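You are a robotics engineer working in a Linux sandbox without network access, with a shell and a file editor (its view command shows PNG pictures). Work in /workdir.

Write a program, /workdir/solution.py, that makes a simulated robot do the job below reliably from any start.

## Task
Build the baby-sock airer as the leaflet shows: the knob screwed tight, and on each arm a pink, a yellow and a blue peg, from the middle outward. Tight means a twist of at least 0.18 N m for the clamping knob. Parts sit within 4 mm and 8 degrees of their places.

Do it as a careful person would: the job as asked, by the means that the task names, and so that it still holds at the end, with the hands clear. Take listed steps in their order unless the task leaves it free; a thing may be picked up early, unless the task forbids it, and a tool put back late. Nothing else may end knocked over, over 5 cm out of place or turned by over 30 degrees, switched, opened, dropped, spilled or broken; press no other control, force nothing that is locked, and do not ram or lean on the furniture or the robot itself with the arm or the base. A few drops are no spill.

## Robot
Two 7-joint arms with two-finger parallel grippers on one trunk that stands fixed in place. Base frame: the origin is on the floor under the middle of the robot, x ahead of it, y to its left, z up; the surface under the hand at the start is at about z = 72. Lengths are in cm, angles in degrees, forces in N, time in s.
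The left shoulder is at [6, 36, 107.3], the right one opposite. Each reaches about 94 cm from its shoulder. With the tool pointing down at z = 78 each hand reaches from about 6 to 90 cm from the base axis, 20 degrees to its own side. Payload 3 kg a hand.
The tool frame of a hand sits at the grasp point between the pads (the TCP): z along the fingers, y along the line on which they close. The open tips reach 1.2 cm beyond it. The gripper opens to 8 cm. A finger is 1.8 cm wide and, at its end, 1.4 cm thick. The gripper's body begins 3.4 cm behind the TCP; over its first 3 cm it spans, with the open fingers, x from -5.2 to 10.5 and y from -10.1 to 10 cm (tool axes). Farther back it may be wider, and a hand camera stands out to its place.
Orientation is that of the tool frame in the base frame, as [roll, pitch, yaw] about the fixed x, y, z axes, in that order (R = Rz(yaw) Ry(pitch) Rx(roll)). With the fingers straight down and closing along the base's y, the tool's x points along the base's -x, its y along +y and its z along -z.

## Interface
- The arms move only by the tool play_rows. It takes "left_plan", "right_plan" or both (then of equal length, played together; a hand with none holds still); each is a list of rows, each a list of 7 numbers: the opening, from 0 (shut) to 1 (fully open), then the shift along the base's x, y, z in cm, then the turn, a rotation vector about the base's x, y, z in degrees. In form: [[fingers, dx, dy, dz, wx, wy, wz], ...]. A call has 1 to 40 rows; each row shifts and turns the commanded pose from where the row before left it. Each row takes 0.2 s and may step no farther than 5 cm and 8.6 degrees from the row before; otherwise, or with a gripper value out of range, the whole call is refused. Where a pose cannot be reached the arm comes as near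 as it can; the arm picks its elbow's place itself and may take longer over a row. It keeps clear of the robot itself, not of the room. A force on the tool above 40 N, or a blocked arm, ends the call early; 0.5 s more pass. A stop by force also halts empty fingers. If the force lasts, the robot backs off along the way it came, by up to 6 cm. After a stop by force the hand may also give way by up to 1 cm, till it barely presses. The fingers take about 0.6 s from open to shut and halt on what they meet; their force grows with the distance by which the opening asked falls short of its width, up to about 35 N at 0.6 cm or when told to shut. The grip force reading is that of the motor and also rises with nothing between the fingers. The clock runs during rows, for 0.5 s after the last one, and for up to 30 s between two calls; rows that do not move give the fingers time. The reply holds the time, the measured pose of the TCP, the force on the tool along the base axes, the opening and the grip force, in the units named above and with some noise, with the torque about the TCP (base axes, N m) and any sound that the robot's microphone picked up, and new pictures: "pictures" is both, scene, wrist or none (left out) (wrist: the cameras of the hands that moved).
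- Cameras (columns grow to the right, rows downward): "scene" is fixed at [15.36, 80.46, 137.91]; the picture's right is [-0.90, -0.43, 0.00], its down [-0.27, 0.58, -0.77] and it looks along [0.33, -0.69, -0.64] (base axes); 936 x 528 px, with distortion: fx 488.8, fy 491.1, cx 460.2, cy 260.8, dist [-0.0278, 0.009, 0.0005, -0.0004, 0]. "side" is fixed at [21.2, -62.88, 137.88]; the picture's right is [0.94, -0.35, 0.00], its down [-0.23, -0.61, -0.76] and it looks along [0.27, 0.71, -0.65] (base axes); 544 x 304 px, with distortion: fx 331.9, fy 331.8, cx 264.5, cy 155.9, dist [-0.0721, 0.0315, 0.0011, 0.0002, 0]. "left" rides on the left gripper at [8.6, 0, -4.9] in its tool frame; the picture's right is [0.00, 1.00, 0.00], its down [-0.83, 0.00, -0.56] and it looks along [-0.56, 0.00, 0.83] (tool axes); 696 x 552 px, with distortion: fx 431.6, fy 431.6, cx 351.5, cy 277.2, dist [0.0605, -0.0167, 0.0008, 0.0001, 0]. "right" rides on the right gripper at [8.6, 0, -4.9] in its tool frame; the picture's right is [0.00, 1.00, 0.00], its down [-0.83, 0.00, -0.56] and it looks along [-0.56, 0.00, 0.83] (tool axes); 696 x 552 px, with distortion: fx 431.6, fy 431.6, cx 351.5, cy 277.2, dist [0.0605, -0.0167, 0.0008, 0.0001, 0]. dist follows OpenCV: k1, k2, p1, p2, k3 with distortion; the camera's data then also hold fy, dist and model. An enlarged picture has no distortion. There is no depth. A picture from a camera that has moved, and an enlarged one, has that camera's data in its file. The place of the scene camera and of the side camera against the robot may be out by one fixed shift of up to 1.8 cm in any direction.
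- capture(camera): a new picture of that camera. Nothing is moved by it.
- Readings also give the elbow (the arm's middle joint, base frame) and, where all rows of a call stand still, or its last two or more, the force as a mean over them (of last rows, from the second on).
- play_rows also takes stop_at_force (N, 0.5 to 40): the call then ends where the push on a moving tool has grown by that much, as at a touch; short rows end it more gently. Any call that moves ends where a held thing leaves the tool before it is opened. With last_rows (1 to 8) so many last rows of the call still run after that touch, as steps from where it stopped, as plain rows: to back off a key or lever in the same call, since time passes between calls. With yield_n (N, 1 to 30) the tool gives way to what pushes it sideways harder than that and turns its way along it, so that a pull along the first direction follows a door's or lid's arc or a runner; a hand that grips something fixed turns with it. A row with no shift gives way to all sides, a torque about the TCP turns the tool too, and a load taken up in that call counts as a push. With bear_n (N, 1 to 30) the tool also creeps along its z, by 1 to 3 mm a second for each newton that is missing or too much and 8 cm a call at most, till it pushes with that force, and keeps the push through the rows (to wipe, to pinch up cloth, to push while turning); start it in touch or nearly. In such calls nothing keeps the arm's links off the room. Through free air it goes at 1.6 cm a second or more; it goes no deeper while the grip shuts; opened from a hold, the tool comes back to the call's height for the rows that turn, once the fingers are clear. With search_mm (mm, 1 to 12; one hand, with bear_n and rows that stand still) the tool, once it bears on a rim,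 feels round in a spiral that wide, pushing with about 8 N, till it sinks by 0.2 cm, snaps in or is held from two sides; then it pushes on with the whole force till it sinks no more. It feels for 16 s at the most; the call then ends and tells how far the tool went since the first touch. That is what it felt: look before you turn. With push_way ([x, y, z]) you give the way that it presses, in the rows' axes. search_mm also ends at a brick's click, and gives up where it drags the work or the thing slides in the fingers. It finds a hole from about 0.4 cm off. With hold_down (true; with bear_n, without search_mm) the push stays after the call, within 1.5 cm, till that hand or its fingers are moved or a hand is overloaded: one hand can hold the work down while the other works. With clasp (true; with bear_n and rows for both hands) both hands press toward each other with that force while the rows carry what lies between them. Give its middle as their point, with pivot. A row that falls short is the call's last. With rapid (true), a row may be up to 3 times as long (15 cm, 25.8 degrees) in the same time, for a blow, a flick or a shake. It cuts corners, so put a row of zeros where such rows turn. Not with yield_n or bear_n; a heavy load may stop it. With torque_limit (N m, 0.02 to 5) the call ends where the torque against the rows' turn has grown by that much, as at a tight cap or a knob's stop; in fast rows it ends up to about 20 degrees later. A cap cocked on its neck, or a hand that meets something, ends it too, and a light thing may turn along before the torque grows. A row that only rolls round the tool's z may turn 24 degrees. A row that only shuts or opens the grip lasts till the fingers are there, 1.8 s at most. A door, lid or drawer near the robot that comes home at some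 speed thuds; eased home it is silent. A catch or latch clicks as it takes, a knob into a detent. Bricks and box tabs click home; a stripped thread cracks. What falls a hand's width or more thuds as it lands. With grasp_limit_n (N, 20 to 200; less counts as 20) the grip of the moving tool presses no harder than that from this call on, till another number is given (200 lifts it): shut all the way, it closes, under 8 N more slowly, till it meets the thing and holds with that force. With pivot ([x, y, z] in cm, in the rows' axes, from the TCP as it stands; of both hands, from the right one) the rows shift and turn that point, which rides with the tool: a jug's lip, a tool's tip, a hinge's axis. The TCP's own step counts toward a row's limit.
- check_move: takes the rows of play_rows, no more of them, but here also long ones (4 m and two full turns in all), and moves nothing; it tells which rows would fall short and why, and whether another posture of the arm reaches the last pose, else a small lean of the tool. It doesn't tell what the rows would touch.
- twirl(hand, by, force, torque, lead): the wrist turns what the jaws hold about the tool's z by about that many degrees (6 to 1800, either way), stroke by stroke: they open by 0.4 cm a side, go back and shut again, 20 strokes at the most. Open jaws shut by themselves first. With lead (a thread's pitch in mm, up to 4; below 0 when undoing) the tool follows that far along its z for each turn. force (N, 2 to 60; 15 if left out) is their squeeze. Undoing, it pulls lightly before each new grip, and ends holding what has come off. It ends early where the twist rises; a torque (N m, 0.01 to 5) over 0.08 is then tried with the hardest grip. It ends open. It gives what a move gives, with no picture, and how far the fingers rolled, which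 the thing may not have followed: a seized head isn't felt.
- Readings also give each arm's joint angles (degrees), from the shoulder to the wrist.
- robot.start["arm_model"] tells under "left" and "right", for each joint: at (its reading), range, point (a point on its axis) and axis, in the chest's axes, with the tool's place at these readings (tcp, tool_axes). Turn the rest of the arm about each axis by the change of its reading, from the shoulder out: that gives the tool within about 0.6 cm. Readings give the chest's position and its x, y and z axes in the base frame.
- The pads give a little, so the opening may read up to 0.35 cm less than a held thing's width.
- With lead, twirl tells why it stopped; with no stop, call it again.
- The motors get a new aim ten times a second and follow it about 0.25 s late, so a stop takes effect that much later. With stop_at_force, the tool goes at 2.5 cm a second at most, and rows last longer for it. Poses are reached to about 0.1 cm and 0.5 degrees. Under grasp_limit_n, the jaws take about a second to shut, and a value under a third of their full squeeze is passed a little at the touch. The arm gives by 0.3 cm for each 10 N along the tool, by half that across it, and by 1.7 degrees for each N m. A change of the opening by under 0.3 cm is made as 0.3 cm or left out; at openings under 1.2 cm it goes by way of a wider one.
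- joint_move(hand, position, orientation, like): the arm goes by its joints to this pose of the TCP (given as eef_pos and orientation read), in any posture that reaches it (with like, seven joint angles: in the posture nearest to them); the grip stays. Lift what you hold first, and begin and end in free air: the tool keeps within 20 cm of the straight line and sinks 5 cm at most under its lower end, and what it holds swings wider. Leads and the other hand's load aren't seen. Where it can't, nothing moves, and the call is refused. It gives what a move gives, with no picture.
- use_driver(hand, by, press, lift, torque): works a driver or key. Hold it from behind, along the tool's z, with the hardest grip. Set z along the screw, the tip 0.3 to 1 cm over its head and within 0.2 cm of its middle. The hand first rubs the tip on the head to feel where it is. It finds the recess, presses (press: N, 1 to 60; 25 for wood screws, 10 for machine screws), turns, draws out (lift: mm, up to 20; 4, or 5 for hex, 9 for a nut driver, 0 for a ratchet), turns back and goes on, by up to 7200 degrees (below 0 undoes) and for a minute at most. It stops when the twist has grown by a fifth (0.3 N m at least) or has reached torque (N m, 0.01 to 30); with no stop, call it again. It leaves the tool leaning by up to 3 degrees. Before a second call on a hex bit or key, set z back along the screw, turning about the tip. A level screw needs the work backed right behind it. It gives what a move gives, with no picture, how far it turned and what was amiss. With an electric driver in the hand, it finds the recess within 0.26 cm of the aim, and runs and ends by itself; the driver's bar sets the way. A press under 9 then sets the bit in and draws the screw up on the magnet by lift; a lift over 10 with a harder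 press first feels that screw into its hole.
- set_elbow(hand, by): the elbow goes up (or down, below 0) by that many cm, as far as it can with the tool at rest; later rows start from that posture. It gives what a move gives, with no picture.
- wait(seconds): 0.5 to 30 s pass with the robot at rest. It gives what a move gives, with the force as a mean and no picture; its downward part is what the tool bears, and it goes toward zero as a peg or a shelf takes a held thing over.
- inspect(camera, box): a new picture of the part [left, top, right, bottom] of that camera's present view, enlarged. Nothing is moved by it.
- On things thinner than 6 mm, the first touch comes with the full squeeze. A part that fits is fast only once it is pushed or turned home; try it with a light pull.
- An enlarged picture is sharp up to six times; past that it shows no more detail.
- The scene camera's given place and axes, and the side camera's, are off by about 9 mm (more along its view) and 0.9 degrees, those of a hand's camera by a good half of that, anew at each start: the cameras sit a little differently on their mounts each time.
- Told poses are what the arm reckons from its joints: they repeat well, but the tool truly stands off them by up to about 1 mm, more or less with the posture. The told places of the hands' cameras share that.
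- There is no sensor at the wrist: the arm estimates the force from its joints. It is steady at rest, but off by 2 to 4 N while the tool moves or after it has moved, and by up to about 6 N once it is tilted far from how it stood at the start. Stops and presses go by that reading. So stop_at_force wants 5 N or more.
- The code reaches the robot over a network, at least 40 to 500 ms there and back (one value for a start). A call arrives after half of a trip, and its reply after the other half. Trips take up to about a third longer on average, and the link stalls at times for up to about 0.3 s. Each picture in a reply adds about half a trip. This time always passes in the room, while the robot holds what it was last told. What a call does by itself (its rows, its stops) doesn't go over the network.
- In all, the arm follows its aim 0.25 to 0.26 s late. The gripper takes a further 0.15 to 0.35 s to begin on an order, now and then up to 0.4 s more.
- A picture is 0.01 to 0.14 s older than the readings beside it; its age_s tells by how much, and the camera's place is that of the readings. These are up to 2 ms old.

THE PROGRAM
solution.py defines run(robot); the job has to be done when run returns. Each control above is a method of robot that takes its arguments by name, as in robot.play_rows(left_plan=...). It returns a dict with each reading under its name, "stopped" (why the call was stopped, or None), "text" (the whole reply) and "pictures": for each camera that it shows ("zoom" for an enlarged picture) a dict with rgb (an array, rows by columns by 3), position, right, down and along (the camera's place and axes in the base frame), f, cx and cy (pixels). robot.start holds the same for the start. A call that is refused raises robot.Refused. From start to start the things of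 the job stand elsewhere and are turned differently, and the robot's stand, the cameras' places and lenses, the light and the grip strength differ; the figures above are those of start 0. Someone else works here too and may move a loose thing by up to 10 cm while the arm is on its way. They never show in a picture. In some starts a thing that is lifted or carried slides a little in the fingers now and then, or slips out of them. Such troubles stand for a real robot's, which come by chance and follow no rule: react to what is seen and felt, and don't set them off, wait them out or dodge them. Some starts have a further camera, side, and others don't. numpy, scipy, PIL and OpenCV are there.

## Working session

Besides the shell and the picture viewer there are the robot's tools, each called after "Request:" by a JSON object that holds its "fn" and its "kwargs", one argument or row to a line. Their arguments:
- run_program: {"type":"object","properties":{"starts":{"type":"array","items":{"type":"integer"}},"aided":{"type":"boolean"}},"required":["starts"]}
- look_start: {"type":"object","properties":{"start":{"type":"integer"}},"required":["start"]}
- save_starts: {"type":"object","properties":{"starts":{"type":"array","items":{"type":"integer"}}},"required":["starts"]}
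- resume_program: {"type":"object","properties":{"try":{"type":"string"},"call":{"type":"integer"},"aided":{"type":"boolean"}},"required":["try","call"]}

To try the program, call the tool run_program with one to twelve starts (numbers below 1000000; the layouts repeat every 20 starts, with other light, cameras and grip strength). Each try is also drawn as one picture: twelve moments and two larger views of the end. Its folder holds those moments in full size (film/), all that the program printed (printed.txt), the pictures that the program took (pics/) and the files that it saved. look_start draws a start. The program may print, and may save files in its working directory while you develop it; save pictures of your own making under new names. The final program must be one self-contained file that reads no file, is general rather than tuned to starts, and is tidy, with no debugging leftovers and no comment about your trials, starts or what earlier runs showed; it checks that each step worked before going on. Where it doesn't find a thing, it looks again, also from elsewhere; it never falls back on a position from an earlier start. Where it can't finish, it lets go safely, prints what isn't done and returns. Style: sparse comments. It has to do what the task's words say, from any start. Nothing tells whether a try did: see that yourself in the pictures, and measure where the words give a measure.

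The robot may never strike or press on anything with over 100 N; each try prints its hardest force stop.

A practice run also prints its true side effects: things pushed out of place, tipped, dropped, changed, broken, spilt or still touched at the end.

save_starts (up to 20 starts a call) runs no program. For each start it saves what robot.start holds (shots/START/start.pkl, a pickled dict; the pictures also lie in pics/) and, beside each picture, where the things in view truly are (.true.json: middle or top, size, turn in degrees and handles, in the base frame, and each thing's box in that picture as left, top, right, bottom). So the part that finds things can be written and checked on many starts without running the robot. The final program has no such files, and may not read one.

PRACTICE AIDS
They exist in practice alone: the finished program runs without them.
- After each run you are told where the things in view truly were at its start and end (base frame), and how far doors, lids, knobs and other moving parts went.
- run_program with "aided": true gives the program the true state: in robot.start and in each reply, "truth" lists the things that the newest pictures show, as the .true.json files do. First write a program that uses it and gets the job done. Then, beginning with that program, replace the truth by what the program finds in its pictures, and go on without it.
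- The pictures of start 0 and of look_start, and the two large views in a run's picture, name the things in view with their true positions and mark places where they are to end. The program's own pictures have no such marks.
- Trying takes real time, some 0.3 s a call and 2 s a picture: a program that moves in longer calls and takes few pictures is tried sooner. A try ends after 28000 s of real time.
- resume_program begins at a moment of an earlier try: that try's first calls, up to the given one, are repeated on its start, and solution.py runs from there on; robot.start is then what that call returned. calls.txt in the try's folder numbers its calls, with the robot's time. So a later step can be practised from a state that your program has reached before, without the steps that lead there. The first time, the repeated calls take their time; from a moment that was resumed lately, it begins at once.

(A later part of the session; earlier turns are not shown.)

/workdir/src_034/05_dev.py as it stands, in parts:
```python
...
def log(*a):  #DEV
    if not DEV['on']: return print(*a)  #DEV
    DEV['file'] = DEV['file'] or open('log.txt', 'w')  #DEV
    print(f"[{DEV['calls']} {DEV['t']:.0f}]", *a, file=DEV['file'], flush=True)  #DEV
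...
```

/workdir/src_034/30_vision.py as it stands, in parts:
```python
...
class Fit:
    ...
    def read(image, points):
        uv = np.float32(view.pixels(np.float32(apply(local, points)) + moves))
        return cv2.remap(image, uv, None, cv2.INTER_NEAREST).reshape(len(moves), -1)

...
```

```bash
cd /workdir && cat src/30_vision.py; cat dev/lib.py; cat dev/sf.py
```

```text
# ------------------------------------------------------------------ vision

class View:
    """An undistorted picture and the pose of the camera that took it."""

    def __init__(self, picture, told=np.eye(4), mount=np.eye(4)):
        rgb, self.f = np.ascontiguousarray(picture["rgb"]), picture["f"]
        self.centre = np.array([picture["cx"], picture["cy"]], float) - 0.5
        if "dist" in picture:
            lens = np.diag([self.f, picture.get("fy", self.f), 1.0])
            lens[:2, 2] = self.centre
            ideal = lens.copy()
            ideal[1, 1] = self.f
            maps = cv2.initUndistortRectifyMap(lens, np.array(picture["dist"], float), None, ideal,
                                               rgb.shape[1::-1], cv2.CV_32FC1)
            rgb = cv2.remap(rgb, *maps, cv2.INTER_LINEAR, borderMode=cv2.BORDER_REPLICATE)
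        self.rgb = rgb
        self.size = np.array(rgb.shape[1::-1])
        self.told, self.pose = told, told @ mount
        self.blurs, self.fields, self.masks = {}, {}, {}
        self.known = np.zeros(rgb.shape[:2], np.uint8)

    def without(self, solids):
        """This view, with the edges of the solids left out of all matching."""
        rest = copy.copy(self)
        rest.fields, rest.known = {}, self.known.copy()
        for shape, pose in solids:
            trace = Trace(self, shape, inv(self.pose) @ pose, solids)
            for u, v in trace.uv.round().astype(int).tolist():
                cv2.circle(rest.known, (u, v), round(0.3 * trace.scale), 1, -1)
        return rest

    def blurred(self, sigma):
        if sigma not in self.blurs:
            self.blurs[sigma] = cv2.GaussianBlur(self.rgb.astype(np.float32), (0, 0), sigma)
        return self.blurs[sigma]

    def pixels(self, local):
        return local[..., :2] / np.maximum(local[..., 2:], 0.1) * self.f + self.centre

    def project(self, points):
        return self.pixels(apply(inv(self.pose), points))

    def inside(self, uv, margin=3):
        return ((uv >= margin) & (uv < self.size - 1 - margin)).all(-1)

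    def at_height(self, uv, z):
        ray = self.pose[:3, :3] @ np.r_[(uv - self.centre) / self.f, 1]
        return self.pose[:3, 3] + ray * (z - self.pose[2, 3]) / min(ray[2], -1e-3)

    def sample(self, uv, sigma):
        grid = np.float32(uv).reshape(len(uv), -1, 2)
        values = cv2.remap(self.blurred(sigma), grid, None, cv2.INTER_LINEAR,
                           borderMode=cv2.BORDER_REPLICATE)
        return values.reshape(*uv.shape[:-1], 3)

    def unhidden(self, points, screens):
        return ~hidden_by(screens, points, self.pose[:3, 3])


class Trace:
    """The edges of one shape that a view should show, and what it shows there."""

    def __init__(self, view, shape, local, screens=(), most=None):
        self.view = view
        eye = inv(local)[:3, 3]
        points, shown = shape.contour(eye)
        if most:
            shown &= np.arange(len(shown)) * 0.618034 % 1 < most / max(shown.sum(), 1)
        shown &= view.inside(view.pixels(apply(local, points)))
        shown[shown] = ~shape.hides(points[shown], eye)
        shown[shown] = view.unhidden(apply(view.pose @ local, points[shown]), screens)
        self.index = np.flatnonzero(shown)
        self.points = points[shown]
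        self.uv = view.pixels(apply(local, self.points))
        ahead = view.pixels(apply(local, self.points + 0.01 * shape.along[shown]))
        self.along = unit(ahead - self.uv)
        self.across = self.along[:, ::-1] * [1, -1]
        self.scale = view.f / max(apply(local, shape.middle)[2], 5.0)

    def measure(self, reach):
        """Find up to four edges across each sample, within reach (cm)."""
        count = len(self.uv)
        self.found, self.weight = np.zeros((count, 4)), np.zeros((count, 4))
        if not count:
            return
        step = max(1, round(reach * self.scale / 14))
        half = max(4, int(reach * self.scale / step)) + 2
        across = np.arange(-half, half + 1)[:, None, None] * step * self.across[:, None, None]
        along = np.arange(-2, 3)[:, None] * max(1.5, step * 0.7) * self.along[:, None, None]
        profile = self.view.sample(self.uv[:, None, None] + across + along, 0.7 * step).mean(2)
        slope = norm(profile[:, 2:] - profile[:, :-2], axis=2)
        left, mid, right = slope[:, :-2], slope[:, 1:-1], slope[:, 2:]
        contrast = mid * 170 / (profile[:, 2:-2].mean(2) + 50)
        peak = np.where((mid >= left) & (mid > right) & (contrast > 6), contrast, 0)
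        # Sharpening leaves weak echoes beside a strong edge.
        peak[peak < 0.3 * cv2.dilate(peak, np.ones((1, 9 if step == 1 else 3), np.uint8))] = 0
        fine = (left - right) / (2 * np.minimum(left + right - 2 * mid, -1e-6))
        place = (np.arange(2 - half, half - 1) + np.clip(fine, -0.5, 0.5)) * step
        best = np.argsort(-peak, axis=1)[:, :4]
        strength = np.take_along_axis(peak, best, 1)
        self.found = np.take_along_axis(place, best, 1)
        self.weight = strength / (strength + 12)

    def travel(self, local):
        return ((self.view.pixels(apply(local, self.points)) - self.uv) * self.across).sum(1)

    def misses(self, local, width):
        """Distance (cm) to the likeliest edge of each sample, and the trust in it."""
        miss = (self.travel(local)[:, None] - self.found) / self.scale
        width = max(width, 0.8 / self.scale)
        trust = self.weight / (1 + (miss / width) ** 2) ** 2
        rows, best = np.arange(len(miss)), trust.argmax(1)
        return miss[rows, best], trust[rows, best]

    def hits(self, local):
        miss = np.abs(self.travel(local)[:, None] - self.found)
        return ((miss < max(1.3, 0.04 * self.scale)) & (self.weight > 0)).any(1)


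def solve(pairs, locate, sigma, reach):
    """Fit parameters, with prior spread sigma about 0, to edges in pictures.

    pairs lists (view, shape, screens); locate maps the parameters to the pose
    of each shape in its camera. Returns the parameters, their covariance, and
    for each pair which of its edge samples were found.
    """
    sigma = np.asarray(sigma, float)
    x, prior = np.zeros(len(sigma)), np.diag(sigma ** -2.0)
    stages = [r for r in (1.2, 0.8, 0.5, 0.3, 0.2) if r < reach]
    for r in [reach] + stages + [0.12, 0.08]:
        traces = [Trace(v, s, local, screens) for (v, s, screens), local in zip(pairs, locate(x))]
        for trace in traces:
            trace.measure(r)
        jacobian = np.array([
            np.concatenate([t.travel(local) / t.scale for t, local in zip(traces, locate(x + d))])
            for d in np.eye(len(x)) * 1e-3]).T / 1e-3
        for width in r * np.array([0.7, 0.7, 0.5, 0.5, 0.35, 0.35]):
            both = [t.misses(local, width) for t, local in zip(traces, locate(x))]
            miss, trust = (np.concatenate(column) for column in zip(*both))
            weighted = jacobian.T * trust / max(1.5 * width, 0.04) ** 2
            normal = weighted @ jacobian + prior
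            x = x - np.linalg.solve(normal, weighted @ miss + prior @ x)
    return x, inv(normal), [t.hits(local) for t, local in zip(traces, locate(x))]


class Fit:
    def __init__(self, pose, hits, spread):
        self.pose, self.count, self.spread = pose, len(hits), spread
        self.share = hits.sum() / max(len(hits), 25)


def fit(views, shape, pose, sigma, reach, screens=(), pivot=None):
    """The pose near this one that best explains the edges in the views."""
    pivot = apply(pose, shape.middle if pivot is None else pivot)

    def locate(x):
        errors = np.vstack([np.zeros(3), x[6:].reshape(-1, 3)])
        return [inv(view.pose) @ shift(*error) @ nudge(pose, x, pivot) for view, error in zip(views, errors)]

    pairs = [(view, shape, [*view.fingers, *screens]) for view in views]
    x, cov, hits = solve(pairs, locate, [*sigma] + [0.02] * 3 * (len(views) - 1), reach)
    return Fit(nudge(pose, x, pivot), np.concatenate(hits), np.sqrt(np.diag(cov)))


def edge_directions(view, sigma):
    """Per pixel, the doubled angle of the edge near it, as a vector."""
    if sigma not in view.fields:
        picture = np.log(view.blurred(max(0.8, sigma * 0.6)) + 40)
        gx, gy = (cv2.Sobel(picture, -1, *d, scale=1 / 8) for d in ((1, 0), (0, 1)))
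        field = np.dstack([(gx * gx - gy * gy).sum(2), (2 * gx * gy).sum(2), (gx * gx + gy * gy).sum(2)])
        field[view.known > 0] = 0
        field = cv2.GaussianBlur(field / (np.sqrt(field[..., 2:]) + 1e-4), (0, 0), sigma)
        view.fields[sigma] = field[..., :2] / (field[..., 2:] + 0.05 / sigma)
    return view.fields[sigma]


def match(view, shape, pose, offsets, screens, colour):
    """How well the shape matches the picture at each offset from the pose."""
    local = inv(view.pose) @ pose
    trace = Trace(view, shape, local, [*view.fingers, *screens], most=130)
    if len(trace.uv) < 12:
        return np.zeros(len(offsets))
    moves = np.float32(offsets @ view.pose[:3, :3])[:, None]

    def read(image, points):
        uv = np.float32(view.pixels(np.float32(apply(local, points)) + moves))
        return cv2.remap(image, uv, None, cv2.INTER_NEAREST).reshape(len(moves), -1)

    field = edge_directions(view, 1.3 ** max(0, round(np.log(0.13 * trace.scale) / np.log(1.3))))
    nx, ny = trace.across.T
    wanted = np.float32(np.c_[nx * nx - ny * ny, 2 * nx * ny]).ravel()
    scores = read(field, trace.points) @ wanted / (len(nx) + 12)
    if colour in (*PALETTE, "white"):
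        scores *= np.minimum(1, 0.2 + read(np.uint8(colour_mask(view, colour)), shape.probes).mean(1))
    return scores


def square(radius, step=0.25, heights=(0,)):
    steps = np.arange(-round(radius / step), round(radius / step) + 1) * step
    return np.array(list(itertools.product(steps, steps, heights)))


def sweep(views, shape, poses, offsets, screens=(), keep=3, colour=None):
    """Try each pose at each offset; return those that match best."""
    ranked = []
    for pose in poses:
        scores = np.mean([match(view, shape, pose, offsets, screens, colour) for view in views], axis=0)
        ranked.append((scores.max(), shift(*offsets[scores.argmax()]) @ pose))
    return distinct(shape, ranked, 0.1, keep)


def distinct(shape, ranked, least, keep):
    """Of (score, pose) pairs, the best poses that differ from one another."""
    kept = []
    for score, pose in sorted(ranked, key=lambda entry: -entry[0]):
        if score < least or len(kept) == keep:
            break
        if all(shape.apart(pose, other) > 0.7 for other in kept):
            kept.append(pose)
    return kept


# Colours as (log red/green, log blue/green), less those of the table's wood.
PALETTE = {"wood": (0, 0), "neutral": (-0.21, 0.41), "green": (-0.48, 0.32),
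           "pink": (0.2, 0.5), "yellow": (-0.05, -0.43), "blue": (-0.6, 0.68)}


def tones(view):
    level = np.log(view.blurred(1.4) + 6)
    return np.dstack([level[..., 0] - level[..., 1], level[..., 2] - level[..., 1], level[..., 1]])


def wood_tone(view):
    tone = tones(view).reshape(-1, 3)
    wooden = (tone[:, 0] > 0.03) & (tone[:, 0] - tone[:, 1] > 0.45)
    return np.median(tone[wooden] if wooden.any() else tone, axis=0), wooden.mean()


def colour_mask(view, colour):
    if not view.masks:
        own, share = wood_tone(view)
        tone = tones(view) - (own if share > 0.25 else view.hand.wood)
        labels = np.argmin([norm(tone[..., :2] - c, axis=2) for c in PALETTE.values()], axis=0)
        view.masks = {name: labels == i for i, name in enumerate(PALETTE)}
        view.masks["metal"] = view.masks["neutral"]
        view.masks["white"] = view.masks["neutral"] & (tone[..., 2] > 0.15)
        view.masks["yellow"] |= view.masks["wood"] & (tone[..., 1] < -0.1) & (tone[..., 0] < -0.05)
    return view.masks[colour]


def colour_share(views, colour, points, screens=()):
    """The share of the points, as far as they show, that have this colour."""
    hits = []
    for view in views:
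        uv = view.project(points)
        u, v = uv[view.inside(uv) & view.unhidden(points, [*view.fingers, *screens])].round().astype(int).T
        hits += list(colour_mask(view, colour)[v, u])
    return np.mean(hits) if hits else 0.0

import glob, pickle, sys, time
for f in sorted(glob.glob('/workdir/src/*.py')): exec(compile(open(f).read(), f, 'exec'))
np.set_printoptions(precision=3,suppress=True,linewidth=200)
def draw(view, items, screens=(), k=1):
    im = cv2.resize(view.rgb, None, fx=k, fy=k, interpolation=cv2.INTER_CUBIC)
    for shape, pose in items:
        local = inv(view.pose)@pose
        t = Trace(view, shape, local, [s for s in screens if s[1] is not pose]); t.measure(0.08); h=t.hits(local)
        for uv,ok in zip(t.uv,h): cv2.circle(im, tuple(np.round(((uv+.5)*k-.5)*16).astype(int)), 20, (0,0,255) if ok else (255,0,0), -1, cv2.LINE_AA, 4)
    return im
def sheet(ims, cols, w=620, out='/tmp/m.png'):
    h=int(w*ims[0].shape[0]/ims[0].shape[1]); ims=[cv2.resize(i,(w,h),interpolation=cv2.INTER_AREA) for i in ims]
    while len(ims)%cols: ims.append(ims[0]*0)
    cv2.imwrite(out,np.vstack([np.hstack(ims[i:i+cols]) for i in range(0,len(ims),cols)])[:,:,::-1])
DEV['on']=False
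import json, re
def loadall(f):
    out=[]
    with open(f,'rb') as h:
        while True:
            try: out.append(pickle.load(h))
            except EOFError: return out
class FakeHand: pass
def run_views(run):
    vs={}
    for d in loadall(f'/workdir/runs/{run}/views.pkl'):
        vs[d['n']]=d
    return vs
def get_view(run,n,mount=None):
    d=run_views(run)[n]
    fs=sorted((g for g in glob.glob(f'/workdir/runs/{run}/pics/*.png')), key=lambda g:int(g.split('/')[-1].split('_')[0]))
    ns=list(run_views(run)); f=fs[-len(ns):][ns.index(n)]
    pic=dict(d['pic']); pic['rgb']=cv2.imread(f)[:,:,::-1]
    told=shift(*pic['position']); told[:3,:3]=Rotation.from_matrix(np.c_[pic['right'],pic['down'],pic['along']]).as_matrix()
    v=View(pic,d.get('told',told),d['mount'] if mount is None else mount); v.n=n; v.width=d['width']; v.age=pic.get('age_s')
    v.hand=FakeHand(); v.hand.name=d['hand']; v.hand.wood=d['wood'] if d['wood'] is not None else wood_tone(v)[0]
    v.tool=v.told@inv(CAMERA); v.fingers=[(FINGER, v.tool @ turn(z=a) @ shift(y=v.width / 2)) for a in (0, 180)]
    return v
def show_fits(run, ns, cols=2, w=700):
    fits=loadall(f'/workdir/runs/{run}/fits.pkl'); ims=[]
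    for n in ns:
        v=get_view(run,n); im=v.rgb.copy()
        for f in fits:
            if f['n']==n:
                v.pose=f['cam']; keep=v.rgb; v.blurred(0.7)
                local=inv(v.pose)@f['pose']; t=Trace(v,globals()[f['shape']],local,[(globals()[s],p) for s,p in f['screens']]); t.measure(0.08); h=t.hits(local)
                for uv,ok in zip(t.uv,h): cv2.circle(im, tuple(np.round(uv*16).astype(int)), 20, (0,0,255) if ok else (255,0,0), -1, cv2.LINE_AA, 4)
        cv2.putText(im,str(n),(8,28),0,0.9,(0,0,0),2); ims.append(im)
    sheet(ims,cols,w)
def truth(i):
    seen={}
    for f in glob.glob(f'/workdir/shots/{i%20}/pics/*.true.json'):
        for t in json.load(open(f))['things']: seen[(t['name'],tuple(t['centre']))]=t
    out=[]
    for t in seen.values():
        x,y,z=t['centre']; n=t['name']; r=turn(z=t['yaw'])
        if 'foot' in n: out.append((FOOT,shift(x,y,72)@r))
        if 'dish' in n: out.append((DISH,shift(x,y,72.5)@r))
        if 'mast' in n: out.append((MAST,shift(x,y,72.5)@r))
        if 'hub' in n: out.append((HUB,shift(x,y,72.5)@r))
        if ' arm' in n: out.append((ARM,shift(x,y,74.9)@r@shift(-5.6)))
        if 'peg' in n: out.append((PEG,shift(x,y,78.7)@r))
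    return out
exec(open('/workdir/dev/lib.py').read())
def draw_fits(run,n):
    v=get_view(run,n); im=v.rgb.copy()
    for f in loadall(f'/workdir/runs/{run}/fits.pkl'):
        if f['n']==n and '-raw' not in sys.argv:
            v.pose=f['cam']; local=inv(v.pose)@f['pose']; t=Trace(v,globals()[f['shape']],local,[(globals()[s],p) for s,p in f['screens']]); t.measure(0.08); h=t.hits(local)
            for uv,ok in zip(t.uv,h): cv2.circle(im, tuple(np.round(uv*16).astype(int)), 22, (0,0,255) if ok else (255,0,0), -1, cv2.LINE_AA, 4)
    cv2.putText(im,f'{run.split("start")[1]}:{n}',(8,32),0,1,(0,0,0),2); return im
if __name__=='__main__':
  ims=[]
  for a in sys.argv[1:]:
    if 'start' in a: run=a
    elif a!='-raw': ims.append(draw_fits(run,int(a)))
  sheet(ims,1 if len(ims)==1 else 2 if len(ims) in (2,4) else 3,640 if len(ims) in (1,2,4) else 500)
```

```bash
cd /workdir && python3 dev/sf.py 034_start23 31 33 59 65 67 71 -raw; ls runs/034_start23; cat runs/034_start23/printed.txt | tail -30
```

```text
calls.txt
film
film.png
fits.pkl
log.txt
pics
printed.txt
solution.py
tables.pkl
views.pkl
Not finished: the mast cannot be found. Still to be fitted: 1 x mast, 1 x hub, 4 x arm, 1 x knob, 4 x pink peg, 4 x yellow peg, 4 x blue peg.
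real time 719
```

View /tmp/m.png

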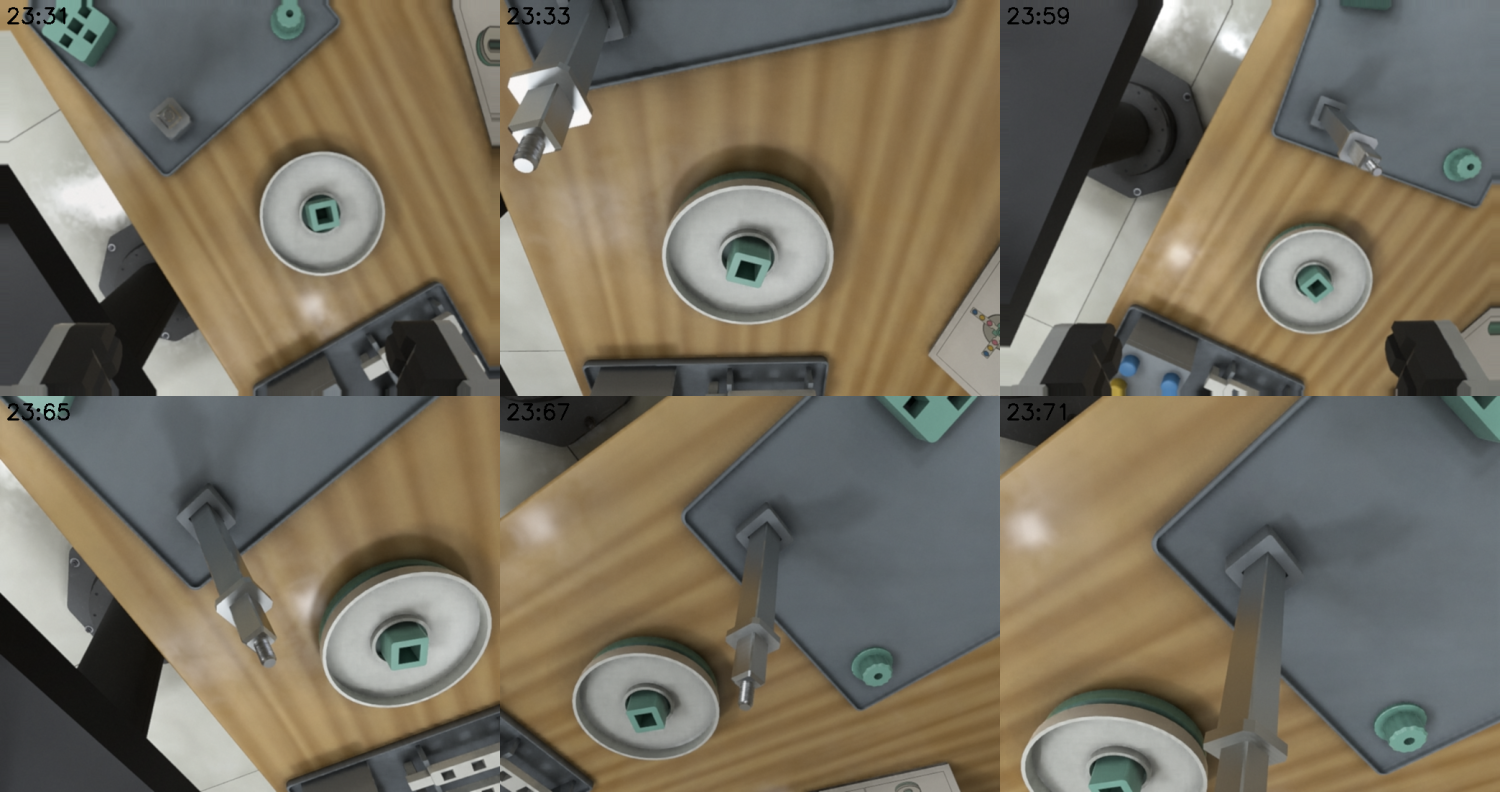

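```bash
cd /workdir && cat src/20_shapes.py
```

```text
# ------------------------------------------------------------ part models

class Block:
    """An upright box with rounded (or cut) corners, and holes through it."""

    def __init__(self, size, z, at=(0, 0), corner=0.0, cut=False, fillet=0.0,
                 bevel=(0.0, 0.0), holes=(), edges="tbs"):
        self.half = np.broadcast_to(size, 2) / 2.0
        self.z, self.at = z, np.array(at, float)
        self.corner, self.cut, self.fillet, self.bevel = corner, cut, fillet, bevel
        self.holes, self.drawn = holes, edges
        self.low = np.r_[self.at - self.half, z[0]]
        self.high = np.r_[self.at + self.half, z[1]]

    def flat_distance(self, p):
        x = np.abs(p[..., 0] - self.at[0]) - self.half[0]
        y = np.abs(p[..., 1] - self.at[1]) - self.half[1]
        if self.cut:
            return np.maximum(np.maximum(x, y), (x + y + self.corner) * 0.707)
        x, y = x + self.corner, y + self.corner
        outer = np.hypot(np.maximum(x, 0), np.maximum(y, 0))
        return outer + np.minimum(np.maximum(x, y), 0) - self.corner

    def distance(self, p):
        flat = self.flat_distance(p)
        d = flat
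        for beyond, bevel in zip((self.z[0] - p[..., 2], p[..., 2] - self.z[1]), self.bevel):
            d = np.maximum(d, np.maximum(beyond, (flat + beyond + bevel + self.fillet) * 0.707))
        for hole in self.holes:
            d = np.maximum(d, -hole.flat_distance(p))
        return d

    def outline(self, inset, spacing):
        radius = 0.0 if self.cut else max(self.corner - inset, 0.0)
        trim = self.corner if self.cut else radius
        half = np.r_[self.half - inset, 0]
        for n, t in ((EX, EY), (EY, -EX), (-EX, -EY), (-EY, EX)):
            reach = abs(half @ t) - trim
            for s in spread(-reach, reach, spacing):
                yield half * n + s * t, n
            for s in spread(0, radius * np.pi / 2, spacing):
                m = n * np.cos(s / radius) + t * np.sin(s / radius)
                yield (half - radius) * (n + t) + radius * m, m

    def edges(self, spacing, side=1):
        """Edge samples: point, the two faces' normals, rounding radius."""
        base, r = np.r_[self.at, 0], self.fillet
        for name, z, up, bevel in zip("bt", self.z, (-EZ, EZ), self.bevel):
            if name not in self.drawn:
                continue
            for p, n in self.outline(r, spacing):
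                face = unit(n + up) if bevel else up
                yield [*(base + p + z * EZ - (r + bevel) * up), *(side * n), *face, r]
            if bevel:
                for p, n in self.outline(bevel, spacing):
                    yield [*(base + p + z * EZ), *unit(n + up), *up, 0]
        if "s" in self.drawn:
            half, c = np.r_[self.half, 0], self.corner
            heights = spread(self.z[0] + r + self.bevel[0], self.z[1] - r - self.bevel[1], spacing)
            for z, n, t in itertools.product(heights, (EX, -EX), (EY, -EY)):
                p = base + half * (n + t) + z * EZ
                if self.cut:
                    yield [*(p - c * t), *n, *unit(n + t), 0]
                    yield [*(p - c * n), *t, *unit(n + t), 0]
                else:
                    yield [*(p - c * (n + t)), *n, *t, c]
        for hole in self.holes:
            yield from hole.edges(spacing, -1)


def spread(a, b, spacing):
    count = int((b - a) / spacing + 0.37)
    return a + (np.arange(count) + 0.5) * (b - a) / max(count, 1)


def disc(diameter, z, **options):
    return Block(diameter, z, corner=diameter / 2, **options)


class Shape:
    def __init__(self, blocks, spacing, lines=()):
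        self.blocks = blocks
        self.set_edges([row for block in blocks for row in block.edges(spacing)] + list(lines))
        self.set_bounds([corner for block in blocks for corner in (block.low, block.high)])
        grid = np.array(list(itertools.product(*np.linspace(self.low, self.high, 15).T)))
        self.inner = grid[self.distance(grid) < -0.11]
        self.probes = self.inner[np.arange(len(self.inner)) * 0.618034 % 1 < 40 / (len(self.inner) + 1)]

    def set_edges(self, rows):
        rows = np.reshape(rows, (-1, 10))
        self.points, self.face_a, self.face_b = rows[:, :3], rows[:, 3:6], rows[:, 6:9]
        self.radius = rows[:, 9]
        self.along = unit(np.cross(self.face_a, self.face_b))

    def set_bounds(self, points):
        self.low, self.high = np.min(points, axis=0), np.max(points, axis=0)
        self.middle = (self.low + self.high) / 2
        self.corners = np.array(list(itertools.product(*zip(self.low, self.high))))

    def distance(self, points):
        return np.min([b.distance(points) for b in self.blocks], axis=0)

    def apart(self, pose, other):
        return norm(apply(pose, self.corners) - apply(other, self.corners), axis=1).max()

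    def hides(self, points, eye):
        rays = unit(eye - points) + 1e-9
        hidden = np.zeros(len(points), bool)
        steps = np.linspace(0.03, 0.97, 14)
        for block in self.blocks:
            a, b = (block.low - points) / rays, (block.high - points) / rays
            near = np.maximum(np.minimum(a, b).max(1), 0.02)
            far = np.minimum(np.maximum(a, b).min(1), norm(eye - points, axis=1))
            hit = np.flatnonzero((far > near) & ~hidden)
            if len(hit):
                t = near[hit, None] + (far - near)[hit, None] * steps
                probes = points[hit, None] + t[..., None] * rays[hit, None]
                hidden[hit] = (block.distance(probes) < -0.012).any(1)
        return hidden

    def contour(self, eye):
        """Where each edge sample appears from the eye, and whether it faces it."""
        sight = eye - self.points
        a, b = (sight * self.face_a).sum(1), (sight * self.face_b).sum(1)
        rim = (a > self.radius) != (b > self.radius)
        crease = (a > self.radius) & (b > self.radius) & (self.radius < 0.08)
        middle = unit(self.face_a + self.face_b)
        across = unit(np.cross(self.along, sight))
        across *= np.sign((across * middle).sum(1))[:, None]
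        out = np.where(rim[:, None], across, middle)
        return self.points + self.radius[:, None] * out, rim | crease


class Group(Shape):
    """Shapes, each at its pose, that are looked for as one."""

    def __init__(self, members):
        self.members = members
        self.set_edges(np.vstack([np.c_[apply(pose, s.points), s.face_a @ pose[:3, :3].T,
                                        s.face_b @ pose[:3, :3].T, s.radius] for s, pose in members]))
        self.set_bounds(self.points)

    def hides(self, points, eye):
        return hidden_by(self.members, points, eye)


def hidden_by(screens, points, eye):
    hidden = np.zeros(len(points), bool)
    for shape, pose in screens:
        back = inv(pose)
        hidden[~hidden] = shape.hides(apply(back, points[~hidden]), apply(back, eye))
    return hidden


def tray(size, at=(0, 0), edges=""):
    hollow = Block(np.subtract(size, 0.6), (0, TRAY_RIM), at, corner=0.5, edges=edges)
    return [Block(size, (0, TRAY_FLOOR - 0.1), at, edges=""),
            Block(size, (0, TRAY_RIM), at, corner=0.8, edges=edges, holes=[hollow])]


def stroke(a, b, face_a, face_b, spacing):
    a, b = np.array(a, float), np.array(b, float)
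    return [[*(a + s * unit(b - a)), *face_a, *face_b, 0] for s in spread(0, norm(b - a), spacing)]


def peg_shape():
    outer = [(0.78, -1.12), (0.57, -2.85), (0.71, -3.6), (0.71, -4.65), (0.36, -5.8), (0.05, -5.8)]
    sides = list(zip(outer, outer[1:])) + [((0.14, -2.85), (0.44, -1.12))]
    lines = []
    for ((y0, z0), (y1, z1)), x, s in itertools.product(sides, (0.6, -0.6), (1, -1)):
        out = unit(np.array([0, s * (z0 - z1), y1 - y0]))
        lines += stroke((x, s * y0, z0), (x, s * y1, z1), np.sign(x) * EX, out, 0.12)
    for s in (1, -1):
        lines += stroke((-0.6, s * 0.36, -5.8), (0.6, s * 0.36, -5.8), (0, s * 0.96, -0.29), -EZ, 0.12)
    return Shape([disc(2.2, (0, 1.3), edges="s", fillet=0.2),
                  disc(2.2, (0.7, 1.3), edges="t", fillet=0.25),
                  disc(2.2, (0, 0.5), edges="b"),
                  Block((1.3, 1.7), (-1.12, 0), edges="bs"),
                  Block((1.2, 1.3), (-2.2, -1.12), edges=""),
                  Block((1.2, 1.1), (-5.1, -2.2), edges=""),
                  Block((1.2, 1.4), (-4.65, -3.6), edges=""),
                  Block((1.2, 0.7), (-5.8, -5.1), edges="")], 0.15, lines)


TRAY_FLOOR, TRAY_RIM, RAIL_TOP, RACK_TOP = 0.5, 1.05, 2.9, 6.7
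FOOT_TOP, SOCKET_FLOOR, SOCKET_TOP = 1.6, 1.6, 4.6
COLLAR_TOP, SPIGOT_TOP, STUD_TOP = 12.07, 15.15, 16.7
HUB_TOP, MORTISE, ARM_TOP = 2.2, 2.0, 0.98
PEG_TIP, PEG_NECK = 5.8, 1.12
THREAD, PITCH, TIGHT = 0.75, 1.25, 0.26  # cm, mm a turn, N m
SLOTS = {"pink": 3.65, "yellow": 7.05, "blue": 10.45}

FOOT = Shape([disc(14.4, (0, 1.33), fillet=0.2, edges="t"),
              Block(3.2, (FOOT_TOP, SOCKET_TOP), corner=0.3, fillet=0.03,
                    holes=[Block(1.88, (FOOT_TOP, SOCKET_TOP), edges="t")])], 0.2)
DISH = Shape([disc(15.03, (0.33, 1.77), edges="ts", holes=[disc(14.41, (0.33, 1.77), edges="t")]),
              disc(5.4, (0.33, 0.97), edges="t", holes=[disc(4.79, (0, 0.97), edges="tb")]),
              disc(14.4, (0, 0.33), edges="", holes=[disc(4.79, (0, 0.33), edges="")])], 0.35)
MAST = Shape([Block(1.8, (0, 11.57), corner=0.1, cut=True, bevel=(0.15, 0), edges="bs"),
              Block(2.6, (11.57, COLLAR_TOP), corner=0.28, cut=True),
              Block(1.4, (COLLAR_TOP, SPIGOT_TOP), corner=0.08, cut=True, bevel=(0, 0.17), edges="ts"),
              disc(0.8, (SPIGOT_TOP, STUD_TOP), bevel=(0, 0.1), edges="ts")], 0.25)
HUB = Shape([Block(5.9, (0, HUB_TOP), corner=0.5, fillet=0.03,
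                   holes=[Block(1.48, (0, HUB_TOP), edges="tb")]
                   + [Block(1.26, (0, HUB_TOP), at=MORTISE * a[:2], edges="tb") for a in (EX, EY, -EX, -EY)])], 0.2)
KNOB = Shape([disc(4.2, (0, 0.34), fillet=0.05),
              disc(2.94, (0.34, 2.18), bevel=(0, 0.2), edges="ts", holes=[disc(0.87, (0, 2.18), edges="t")])], 0.17)
ARM = Shape([Block(1.12, (-2, 0), bevel=(0.15, 0), edges="bs"),
             Block((2.7, 1.8), (0, ARM_TOP), at=(0.5, 0), corner=0.05, fillet=0.05),
             Block((10.2, 2.8), (0, ARM_TOP), at=(6.95, 0), corner=0.45, fillet=0.03,
                   holes=[Block((1.38, 1.78), (0, ARM_TOP), at=(x, 0), edges="tb") for x in SLOTS.values()])], 0.2)
PEG = peg_shape()
PEG_FACE = np.array(list(itertools.product((-0.4, 0, 0.4), (-0.4, 0, 0.4), (1.3,))))

HOLDER = (-8.8, -8.57)
TRAY = Shape(tray((28.9, 25.7), edges="t")
             + [Block(3.3, (0, 2.4), HOLDER, corner=0.2, edges="t", holes=[Block(2, (0, 2.4), HOLDER, edges="")])], 0.4)
RACK = Shape([Block((9.0, 24.6), (RACK_TOP - 0.8, RACK_TOP), edges="t")]
             + [Block((9.0, 0.6), (0, RACK_TOP - 0.8), at=(0, y), edges="") for y in (-12, 12)]
             + [Block((0.6, 23), (0, RAIL_TOP - 0.03), at=(x, 0), edges="") for x in (10.9, 20.5)]
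             + tray((27.3, 25.4), (8.75, 0)), 0.4)
RACK_SLOTS = list(itertools.product((-2.8, 2.8), range(-10, 11, 4)))
FULL_RACK = Shape(RACK.blocks[:1] + [disc(2.2, (RACK_TOP, RACK_TOP + 1.3), at=slot, fillet=0.05, edges="t")
                                     for slot in RACK_SLOTS], 0.4)
FINGER = Shape([Block((2.0, 1.65), (-0.7, 1.15), at=(0, 0.72), edges=""),
                Block((2.4, 2.0), (-4.0, -0.6), at=(0, 1.8), edges="")], 1)


def finger_marks():
    """The crisp lines of the finger that stands on the tool's +y side."""
    lines = [((0.905, 0.95, 0.8), (0.915, 0.95, -0.5), EX, EY),
             ((0.91, 1.435, 0.7), (0.91, 1.445, -0.5), EX, EY),
             ((0.75, 0.81, -0.616), (-0.72, 0.81, -0.616), -EZ, EY),
             ((-0.83, 0.72, -0.59), (-0.83, 0.08, -0.577), -EZ, -EX),
             ((0.83, 0.1, 0.997), (0.843, 1.33, 1.015), EX, EZ)]
    return [Shape([Block(0.1, (0, 0.1), edges="")], 1,
                  [row for line in lines for row in stroke(*(np.array(line) * [1, side, 1]), 0.07)])
            for side in (1, -1)]


FINGER_MARKS = finger_marks()
```

```bash
cd /workdir && sed -n 26,32p runs/034_start23/calls.txt | cut -c1-900; echo; for d in runs/029_start* runs/031_start* runs/034_start*; do echo -n "$d: "; grep -A9 "choose mast" $d/log.txt | grep -A2 "grasp miss" | grep play_ | head -2 | sed -E 's/.*\] F/F/; s/ q .*//' | tr '\n' '|'; grep -A12 "choose mast" $d/log.txt | grep "fit .* mast" | sed -n 2p | sed -E 's/.*share/share/' | cut -c1-90; echo; done | grep -v '^$'
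```

```text
26 70.8 s play_rows
27 72.1 s play_rows
28 73.7 s play_rows
29 75.5 s play_rows
30 77.5 s play_rows
31 77.7 s capture
32 95.3 s play_rows

runs/029_start20: F [ 0.5 -0.6  0.6] w 1.37|F [ 0.   0.  -2.6] w 1.37|share 0.73 of 242 moved [-0.01 -0.01  0.02 -0.07  0.15  0.17] at [46.9   9.05 85.81]
runs/029_start31: F [ 0.8 -0.8  1.5] w 1.37|F [ 0.9 -1.4 -1.7] w 1.37|share 0.68 of 262 moved [ 0.01 -0.03  0.02 -0.15  0.21 -0.01] at [52.    6.4  85.84]
runs/029_start34: F [ 1.2 -0.6  1.8] w 1.38|F [ 0.6  0.5 -2.2] w 1.38|share 0.68 of 228 moved [ 0.02 -0.02 -0.01 -0.15 -0.08  0.  ] at [48.7   4.98 85.71]
runs/029_start41: F [3.  1.1 0.9] w 1.37|F [ 2.9  1.5 -1.2] w 1.37|share 0.75 of 256 moved [-0.01  0.    0.04 -0.12  0.14  0.24] at [49.69  7.14 85.79]
runs/029_start43: F [ 1.6  1.6 -0.4] w 1.37|F [ 1.2  1.7 -0.7] w 1.37|share 0.71 of 225 moved [-0.01  0.   -0.03 -0.08 -0.07 -0.03] at [50.15  8.21 85.71]
runs/029_start45: F [-1.1  0.2  1.4] w 1.37|F [-0.8  1.  -2.5] w 1.37|share 0.70 of 238 moved [ 0.   -0.03  0.02 -0.29  0.08 -0.07] at [49.26  8.19 85.77]
runs/029_start46: F [ 0.6  0.6 -1.7] w 1.36|F [ 0.5 -1.1 -0.3] w 1.36|share 0.66 of 258 moved [-0.02  0.01  0.04  0.24  0.19 -0.09] at [52.56 -0.54 85.84]
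runs/029_start47: F [-0.6  0.8  0.1] w 1.36|F [ 0.4  0.4 -2.3] w 1.36|share 0.67 of 245 moved [-0.01 -0.    0.02 -0.1   0.15  0.03] at [47.59 11.41 85.86]
runs/029_start49: F [ 1.  -0.9 -0.6] w 1.37|F [ 0.5  0.1 -0.4] w 1.38|share 0.70 of 245 moved [ 0.    0.03  0.02  0.17 -0.13  0.06] at [46.56  7.92 85.79]
runs/029_start53: F [-2.6  1.2  0. ] w 1.38|F [-3.  -0.4 -3.4] w 1.38|share 0.75 of 249 moved [ 0.01  0.03  0.02  0.14 -0.11  0.03] at [42.7  19.83 85.76]
runs/029_start55: F [-1.4 -0.2  0.9] w 1.37|F [-0.8  0.4  0. ] w 1.37|share 0.72 of 257 moved [-0.    0.02 -0.    0.01  0.02 -0.08] at [52.   12.55 85.88]
runs/029_start56: F [-0.5  0.1  0.9] w 1.36|F [ 0.6  1.  -0.3] w 1.36|share 0.75 of 240 moved [ 0.   -0.03  0.04  0.    0.13  0.04] at [48.96 14.6  85.78]
runs/031_start21: F [ 1.5 -0.3 -1.2] w 1.38|F [ 1.4 -0.8 -2.4] w 1.38|share 0.73 of 248 moved [-0.03  0.04  0.03  0.18  0.03  0.01] at [49.64  7.1  85.73]
runs/031_start23: F [-0.6 -0.3 -1.1] w 1.36|F [-1.2 -1.5 -2.8] w 1.36|share 0.66 of 232 moved [ 0.03  0.04 -0.04  0.13 -0.2  -0.13] at [50.1   8.23 85.8 ]
runs/031_start25: F [ 0.4 -2.9 -0.2] w 1.39|F [-0.7 -1.9 -3.2] w 1.39|share 0.72 of 228 moved [-0.03 -0.01 -0.   -0.21  0.08 -0.09] at [49.06  8.09 85.79]
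runs/031_start26: F [-0.5 -1.   2.5] w 1.38|F [0.5 0.  0. ] w 1.38|share 0.69 of 249 moved [-0.01 -0.02  0.02 -0.02 -0.11 -0.13] at [52.43 -0.7  85.77]
runs/031_start27: F [ 0.5  0.4 -0.2] w 1.37|F [ 2.  -0.7 -4.1] w 1.36|share 0.61 of 248 moved [ 0.03  0.04  0.01 -0.08  0.22  0.17] at [47.7  11.55 85.76]
runs/031_start28: F [-1.1 -0.6  2.5] w 1.37|F [-0.1 -0.4 -0.6] w 1.37|share 0.73 of 248 moved [-0.01  0.01 -0.02  0.12  0.05 -0.11] at [40.82  6.81 85.81]
runs/031_start32: F [-0.4  2.1  0.9] w 1.39|F [ 0.3  1.  -0.2] w 1.39|share 0.71 of 249 moved [-0.01 -0.02  0.03  0.06  0.25 -0.2 ] at [51.99 13.25 85.9 ]
runs/031_start35: F [-0.9 -0.3  0.2] w 1.37|F [-1.5 -0.2 -1.2] w 1.37|share 0.69 of 255 moved [-0.03 -0.01  0.03  0.02  0.33 -0.15] at [51.88 12.3  85.91]
runs/031_start36: F [0.4 0.4 0.6] w 1.38|F [ 0.9 -0.8 -2. ] w 1.38|share 0.69 of 232 moved [ 0.03 -0.04  0.01  0.14 -0.04 -0.01] at [48.85 14.44 85.75]
runs/031_start37: F [-0.3  1.5  3.2] w 1.37|F [-0.8 -0.5 -1.6] w 1.37|share 0.72 of 229 moved [-0.08  0.03  0.    0.11  0.33  0.06] at [48.74  6.7  85.79]
runs/031_start38: F [-0.5 -0.9  1.3] w 1.38|F [-0.3 -0.1 -0.6] w 1.38|share 0.64 of 251 moved [-0.    0.01 -0.01  0.35 -0.03 -0.09] at [55.38 25.7  85.81]
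runs/031_start42: F [ 1.6 -1.2 -0.5] w 1.38|F [ 2.  -1.4 -1.3] w 1.38|share 0.79 of 297 moved [ 0.11  0.03  0.1  -0.14  0.04  0.19] at [33.77 23.14 80.97]
runs/034_start21: F [ 1.1 -0.3 -2. ] w 1.38|F [ 1.7  0.7 -3. ] w 1.38|share 0.70 of 250 moved [-0.01  0.    0.01 -0.01  0.19  0.  ] at [49.61  7.08 85.81]
runs/034_start23: F [-1.6 -0.9 -1.4] w 1.36|F [-1.2  0.2 -2. ] w 1.46|
runs/034_start25: F [ 0.6 -1.6  0.2] w 1.39|F [ 0.6 -2.1 -2.2] w 1.39|
runs/034_start26: F [-0.4  0.5  0.3] w 1.38|F [ 0.   0.3 -1.5] w 1.38|share 0.66 of 259 moved [-0.   -0.01  0.   -0.04  0.16 -0.19] at [52.43 -0.61 85.82]
runs/034_start27: F [1.2 0.4 0.1] w 1.37|F [ 1.2 -0.4 -2. ] w 1.37|share 0.80 of 321 moved [0.07 0.   0.1  0.13 0.08 0.12] at [40.92 25.98 80.41]
runs/034_start28: F [-0.3 -1.4 -0.3] w 1.37|F [-1.3  0.4 -2.3] w 1.37|share 0.73 of 319 moved [-0.06  0.16  0.16  0.15  0.01 -0.42] at [36.78 16.65 80.4 ]
runs/034_start32: F [1.2 1.1 0.6] w 1.39|F [ 1.3  1.8 -0.3] w 1.39|share 0.65 of 255 moved [-0.01 -0.02 -0.    0.03 -0.16 -0.19] at [51.85 13.21 85.72]
runs/034_start35: F [-0.5  0.4 -0.6] w 1.37|F [ 0.7  0.4 -3. ] w 1.37|share 0.72 of 257 moved [ 0.   -0.01  0.01 -0.13  0.01 -0.08] at [52.   12.32 85.88]
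runs/034_start36: F [0.6 0.1 2.7] w 1.38|F [ 0.8 -1.1 -1.2] w 1.38|share 0.71 of 231 moved [ 0.   -0.02  0.01  0.06  0.1  -0.03] at [48.81 14.55 85.7 ]
runs/034_start37: F [0.3 0.5 3. ] w 1.37|F [ 0.3 -0.4 -1. ] w 1.37|share 0.74 of 228 moved [0.02 0.01 0.04 0.22 0.05 0.04] at [48.82  6.71 85.94]
runs/034_start38: F [-0.7 -0.3  0.4] w 1.38|F [-0.3 -0.1 -1.1] w 1.38|share 0.65 of 252 moved [ 0.03  0.03 -0.01  0.18 -0.16 -0.09] at [55.39 25.73 85.8 ]
runs/034_start42: F [ 2.3 -1.   0.9] w 1.38|F [ 2.2  0.2 -1.2] w 1.38|share 0.76 of 320 moved [-0.05 -0.01  0.11  0.05 -0.04  0.08] at [38.9  11.92 80.47]
```

```bash
cd /workdir && cat > dev/widths.py <<'EOF'
import glob,re,sys,collections
import numpy as np
res=collections.defaultdict(list)
for d in sorted(glob.glob('runs/0[2-9]*_start*')):
    try: L=open(d+'/log.txt').read().split('\n')
    except: continue
    name=None; state=0
    for l in L:
        m=re.search(r'choose (\w+( peg)?) (\w+)',l)
        if m: name=m.group(1).split()[-1]; hand=m.group(3)[0]; state=0
        if 'grasp miss' in l: state=1; continue
        m=re.search(r'\[(\d+) \d+\]\s+\. play_ (\w) (\d+) .* w ([\d.]+) q',l)
        if m and name and m.group(2)==hand:
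            w=float(m.group(4)); n=int(m.group(3))
            if state==1 and n==1: w0=w; state=2; k=0
            elif state==2:
                k+=1
                if n==1 and w>w0+0.5: state=0; continue
                res[name].append((round(w-w0,2),k,d[5:],m.group(1)))
                if abs(w-w0)>0.6: state=0
for n,v in res.items():
    for lab,sel in (('lift',[x for x in v if x[1]==1]),('carry',[x for x in v if x[1]==2]),('later',[x for x in v if x[1]>2])):
        a=np.array([x[0] for x in sel]); print(n,lab,len(a),np.percentile(a,[1,5,50,95,99]).round(2), [(x[0],x[2],x[3]) for x in sel if abs(x[0])>0.055][:(14 if lab!='later' else 0)], sum(abs(a)>0.055))
EOF
python3 dev/widths.py
```

```text
dish lift 73 [-0.28  0.    0.    0.    0.03] [(0.11, '030_start23', '15'), (-1.0, '031_start27', '15')] 2
dish carry 71 [-1.67 -0.01  0.    0.    0.  ] [(-5.47, '030_start23', '16')] 1
dish later 415 [-0.03 -0.03  0.    0.    0.  ] [] 0
mast lift 71 [-0.23  0.    0.    0.    0.04] [(0.1, '034_start23', '28'), (-0.75, '034_start27', '42')] 2
mast carry 67 [-0.47 -0.01  0.    0.    0.01] [(-1.36, '034_start23', '29')] 1
mast later 228 [-0.01 -0.01  0.    0.    0.01] [] 0
hub lift 64 [-1.15  0.    0.    0.    0.  ] [(-3.1, '030_start23', '52')] 1
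hub carry 62 [-0.02  0.    0.    0.    0.  ] [] 0
hub later 156 [-0.02 -0.02  0.    0.    0.  ] [] 0
arm lift 247 [0. 0. 0. 0. 0.] [(-2.74, '027_start29', '72')] 1
arm carry 240 [-0.04 -0.01  0.    0.    0.02] [(-2.73, '034_start32', '138')] 1
arm later 1066 [-0.04 -0.02  0.    0.    0.01] [] 5
knob lift 64 [-0.06 -0.01  0.    0.    0.04] [(-0.06, '027_start57', '129'), (0.07, '029_start45', '130'), (-0.07, '030_start23', '152')] 3
knob carry 63 [-2.84 -0.07  0.    0.    0.  ] [(-0.06, '027_start57', '130'), (-0.06, '027_start64', '140'), (-0.07, '030_start23', '153'), (-2.79, '030_start32', '140'), (-2.92, '030_start32', '152'), (-0.08, '034_start42', '150')] 6
knob later 174 [-0.07 -0.06  0.    0.    0.  ] [] 13
peg lift 505 [-0.01  0.    0.    0.    0.  ] [] 0
peg carry 505 [-0.04 -0.02  0.    0.    0.  ] [(-0.09, '027_start24', '280')] 1
peg later 2233 [-0.04 -0.03  0.    0.    0.03] [] 8
```

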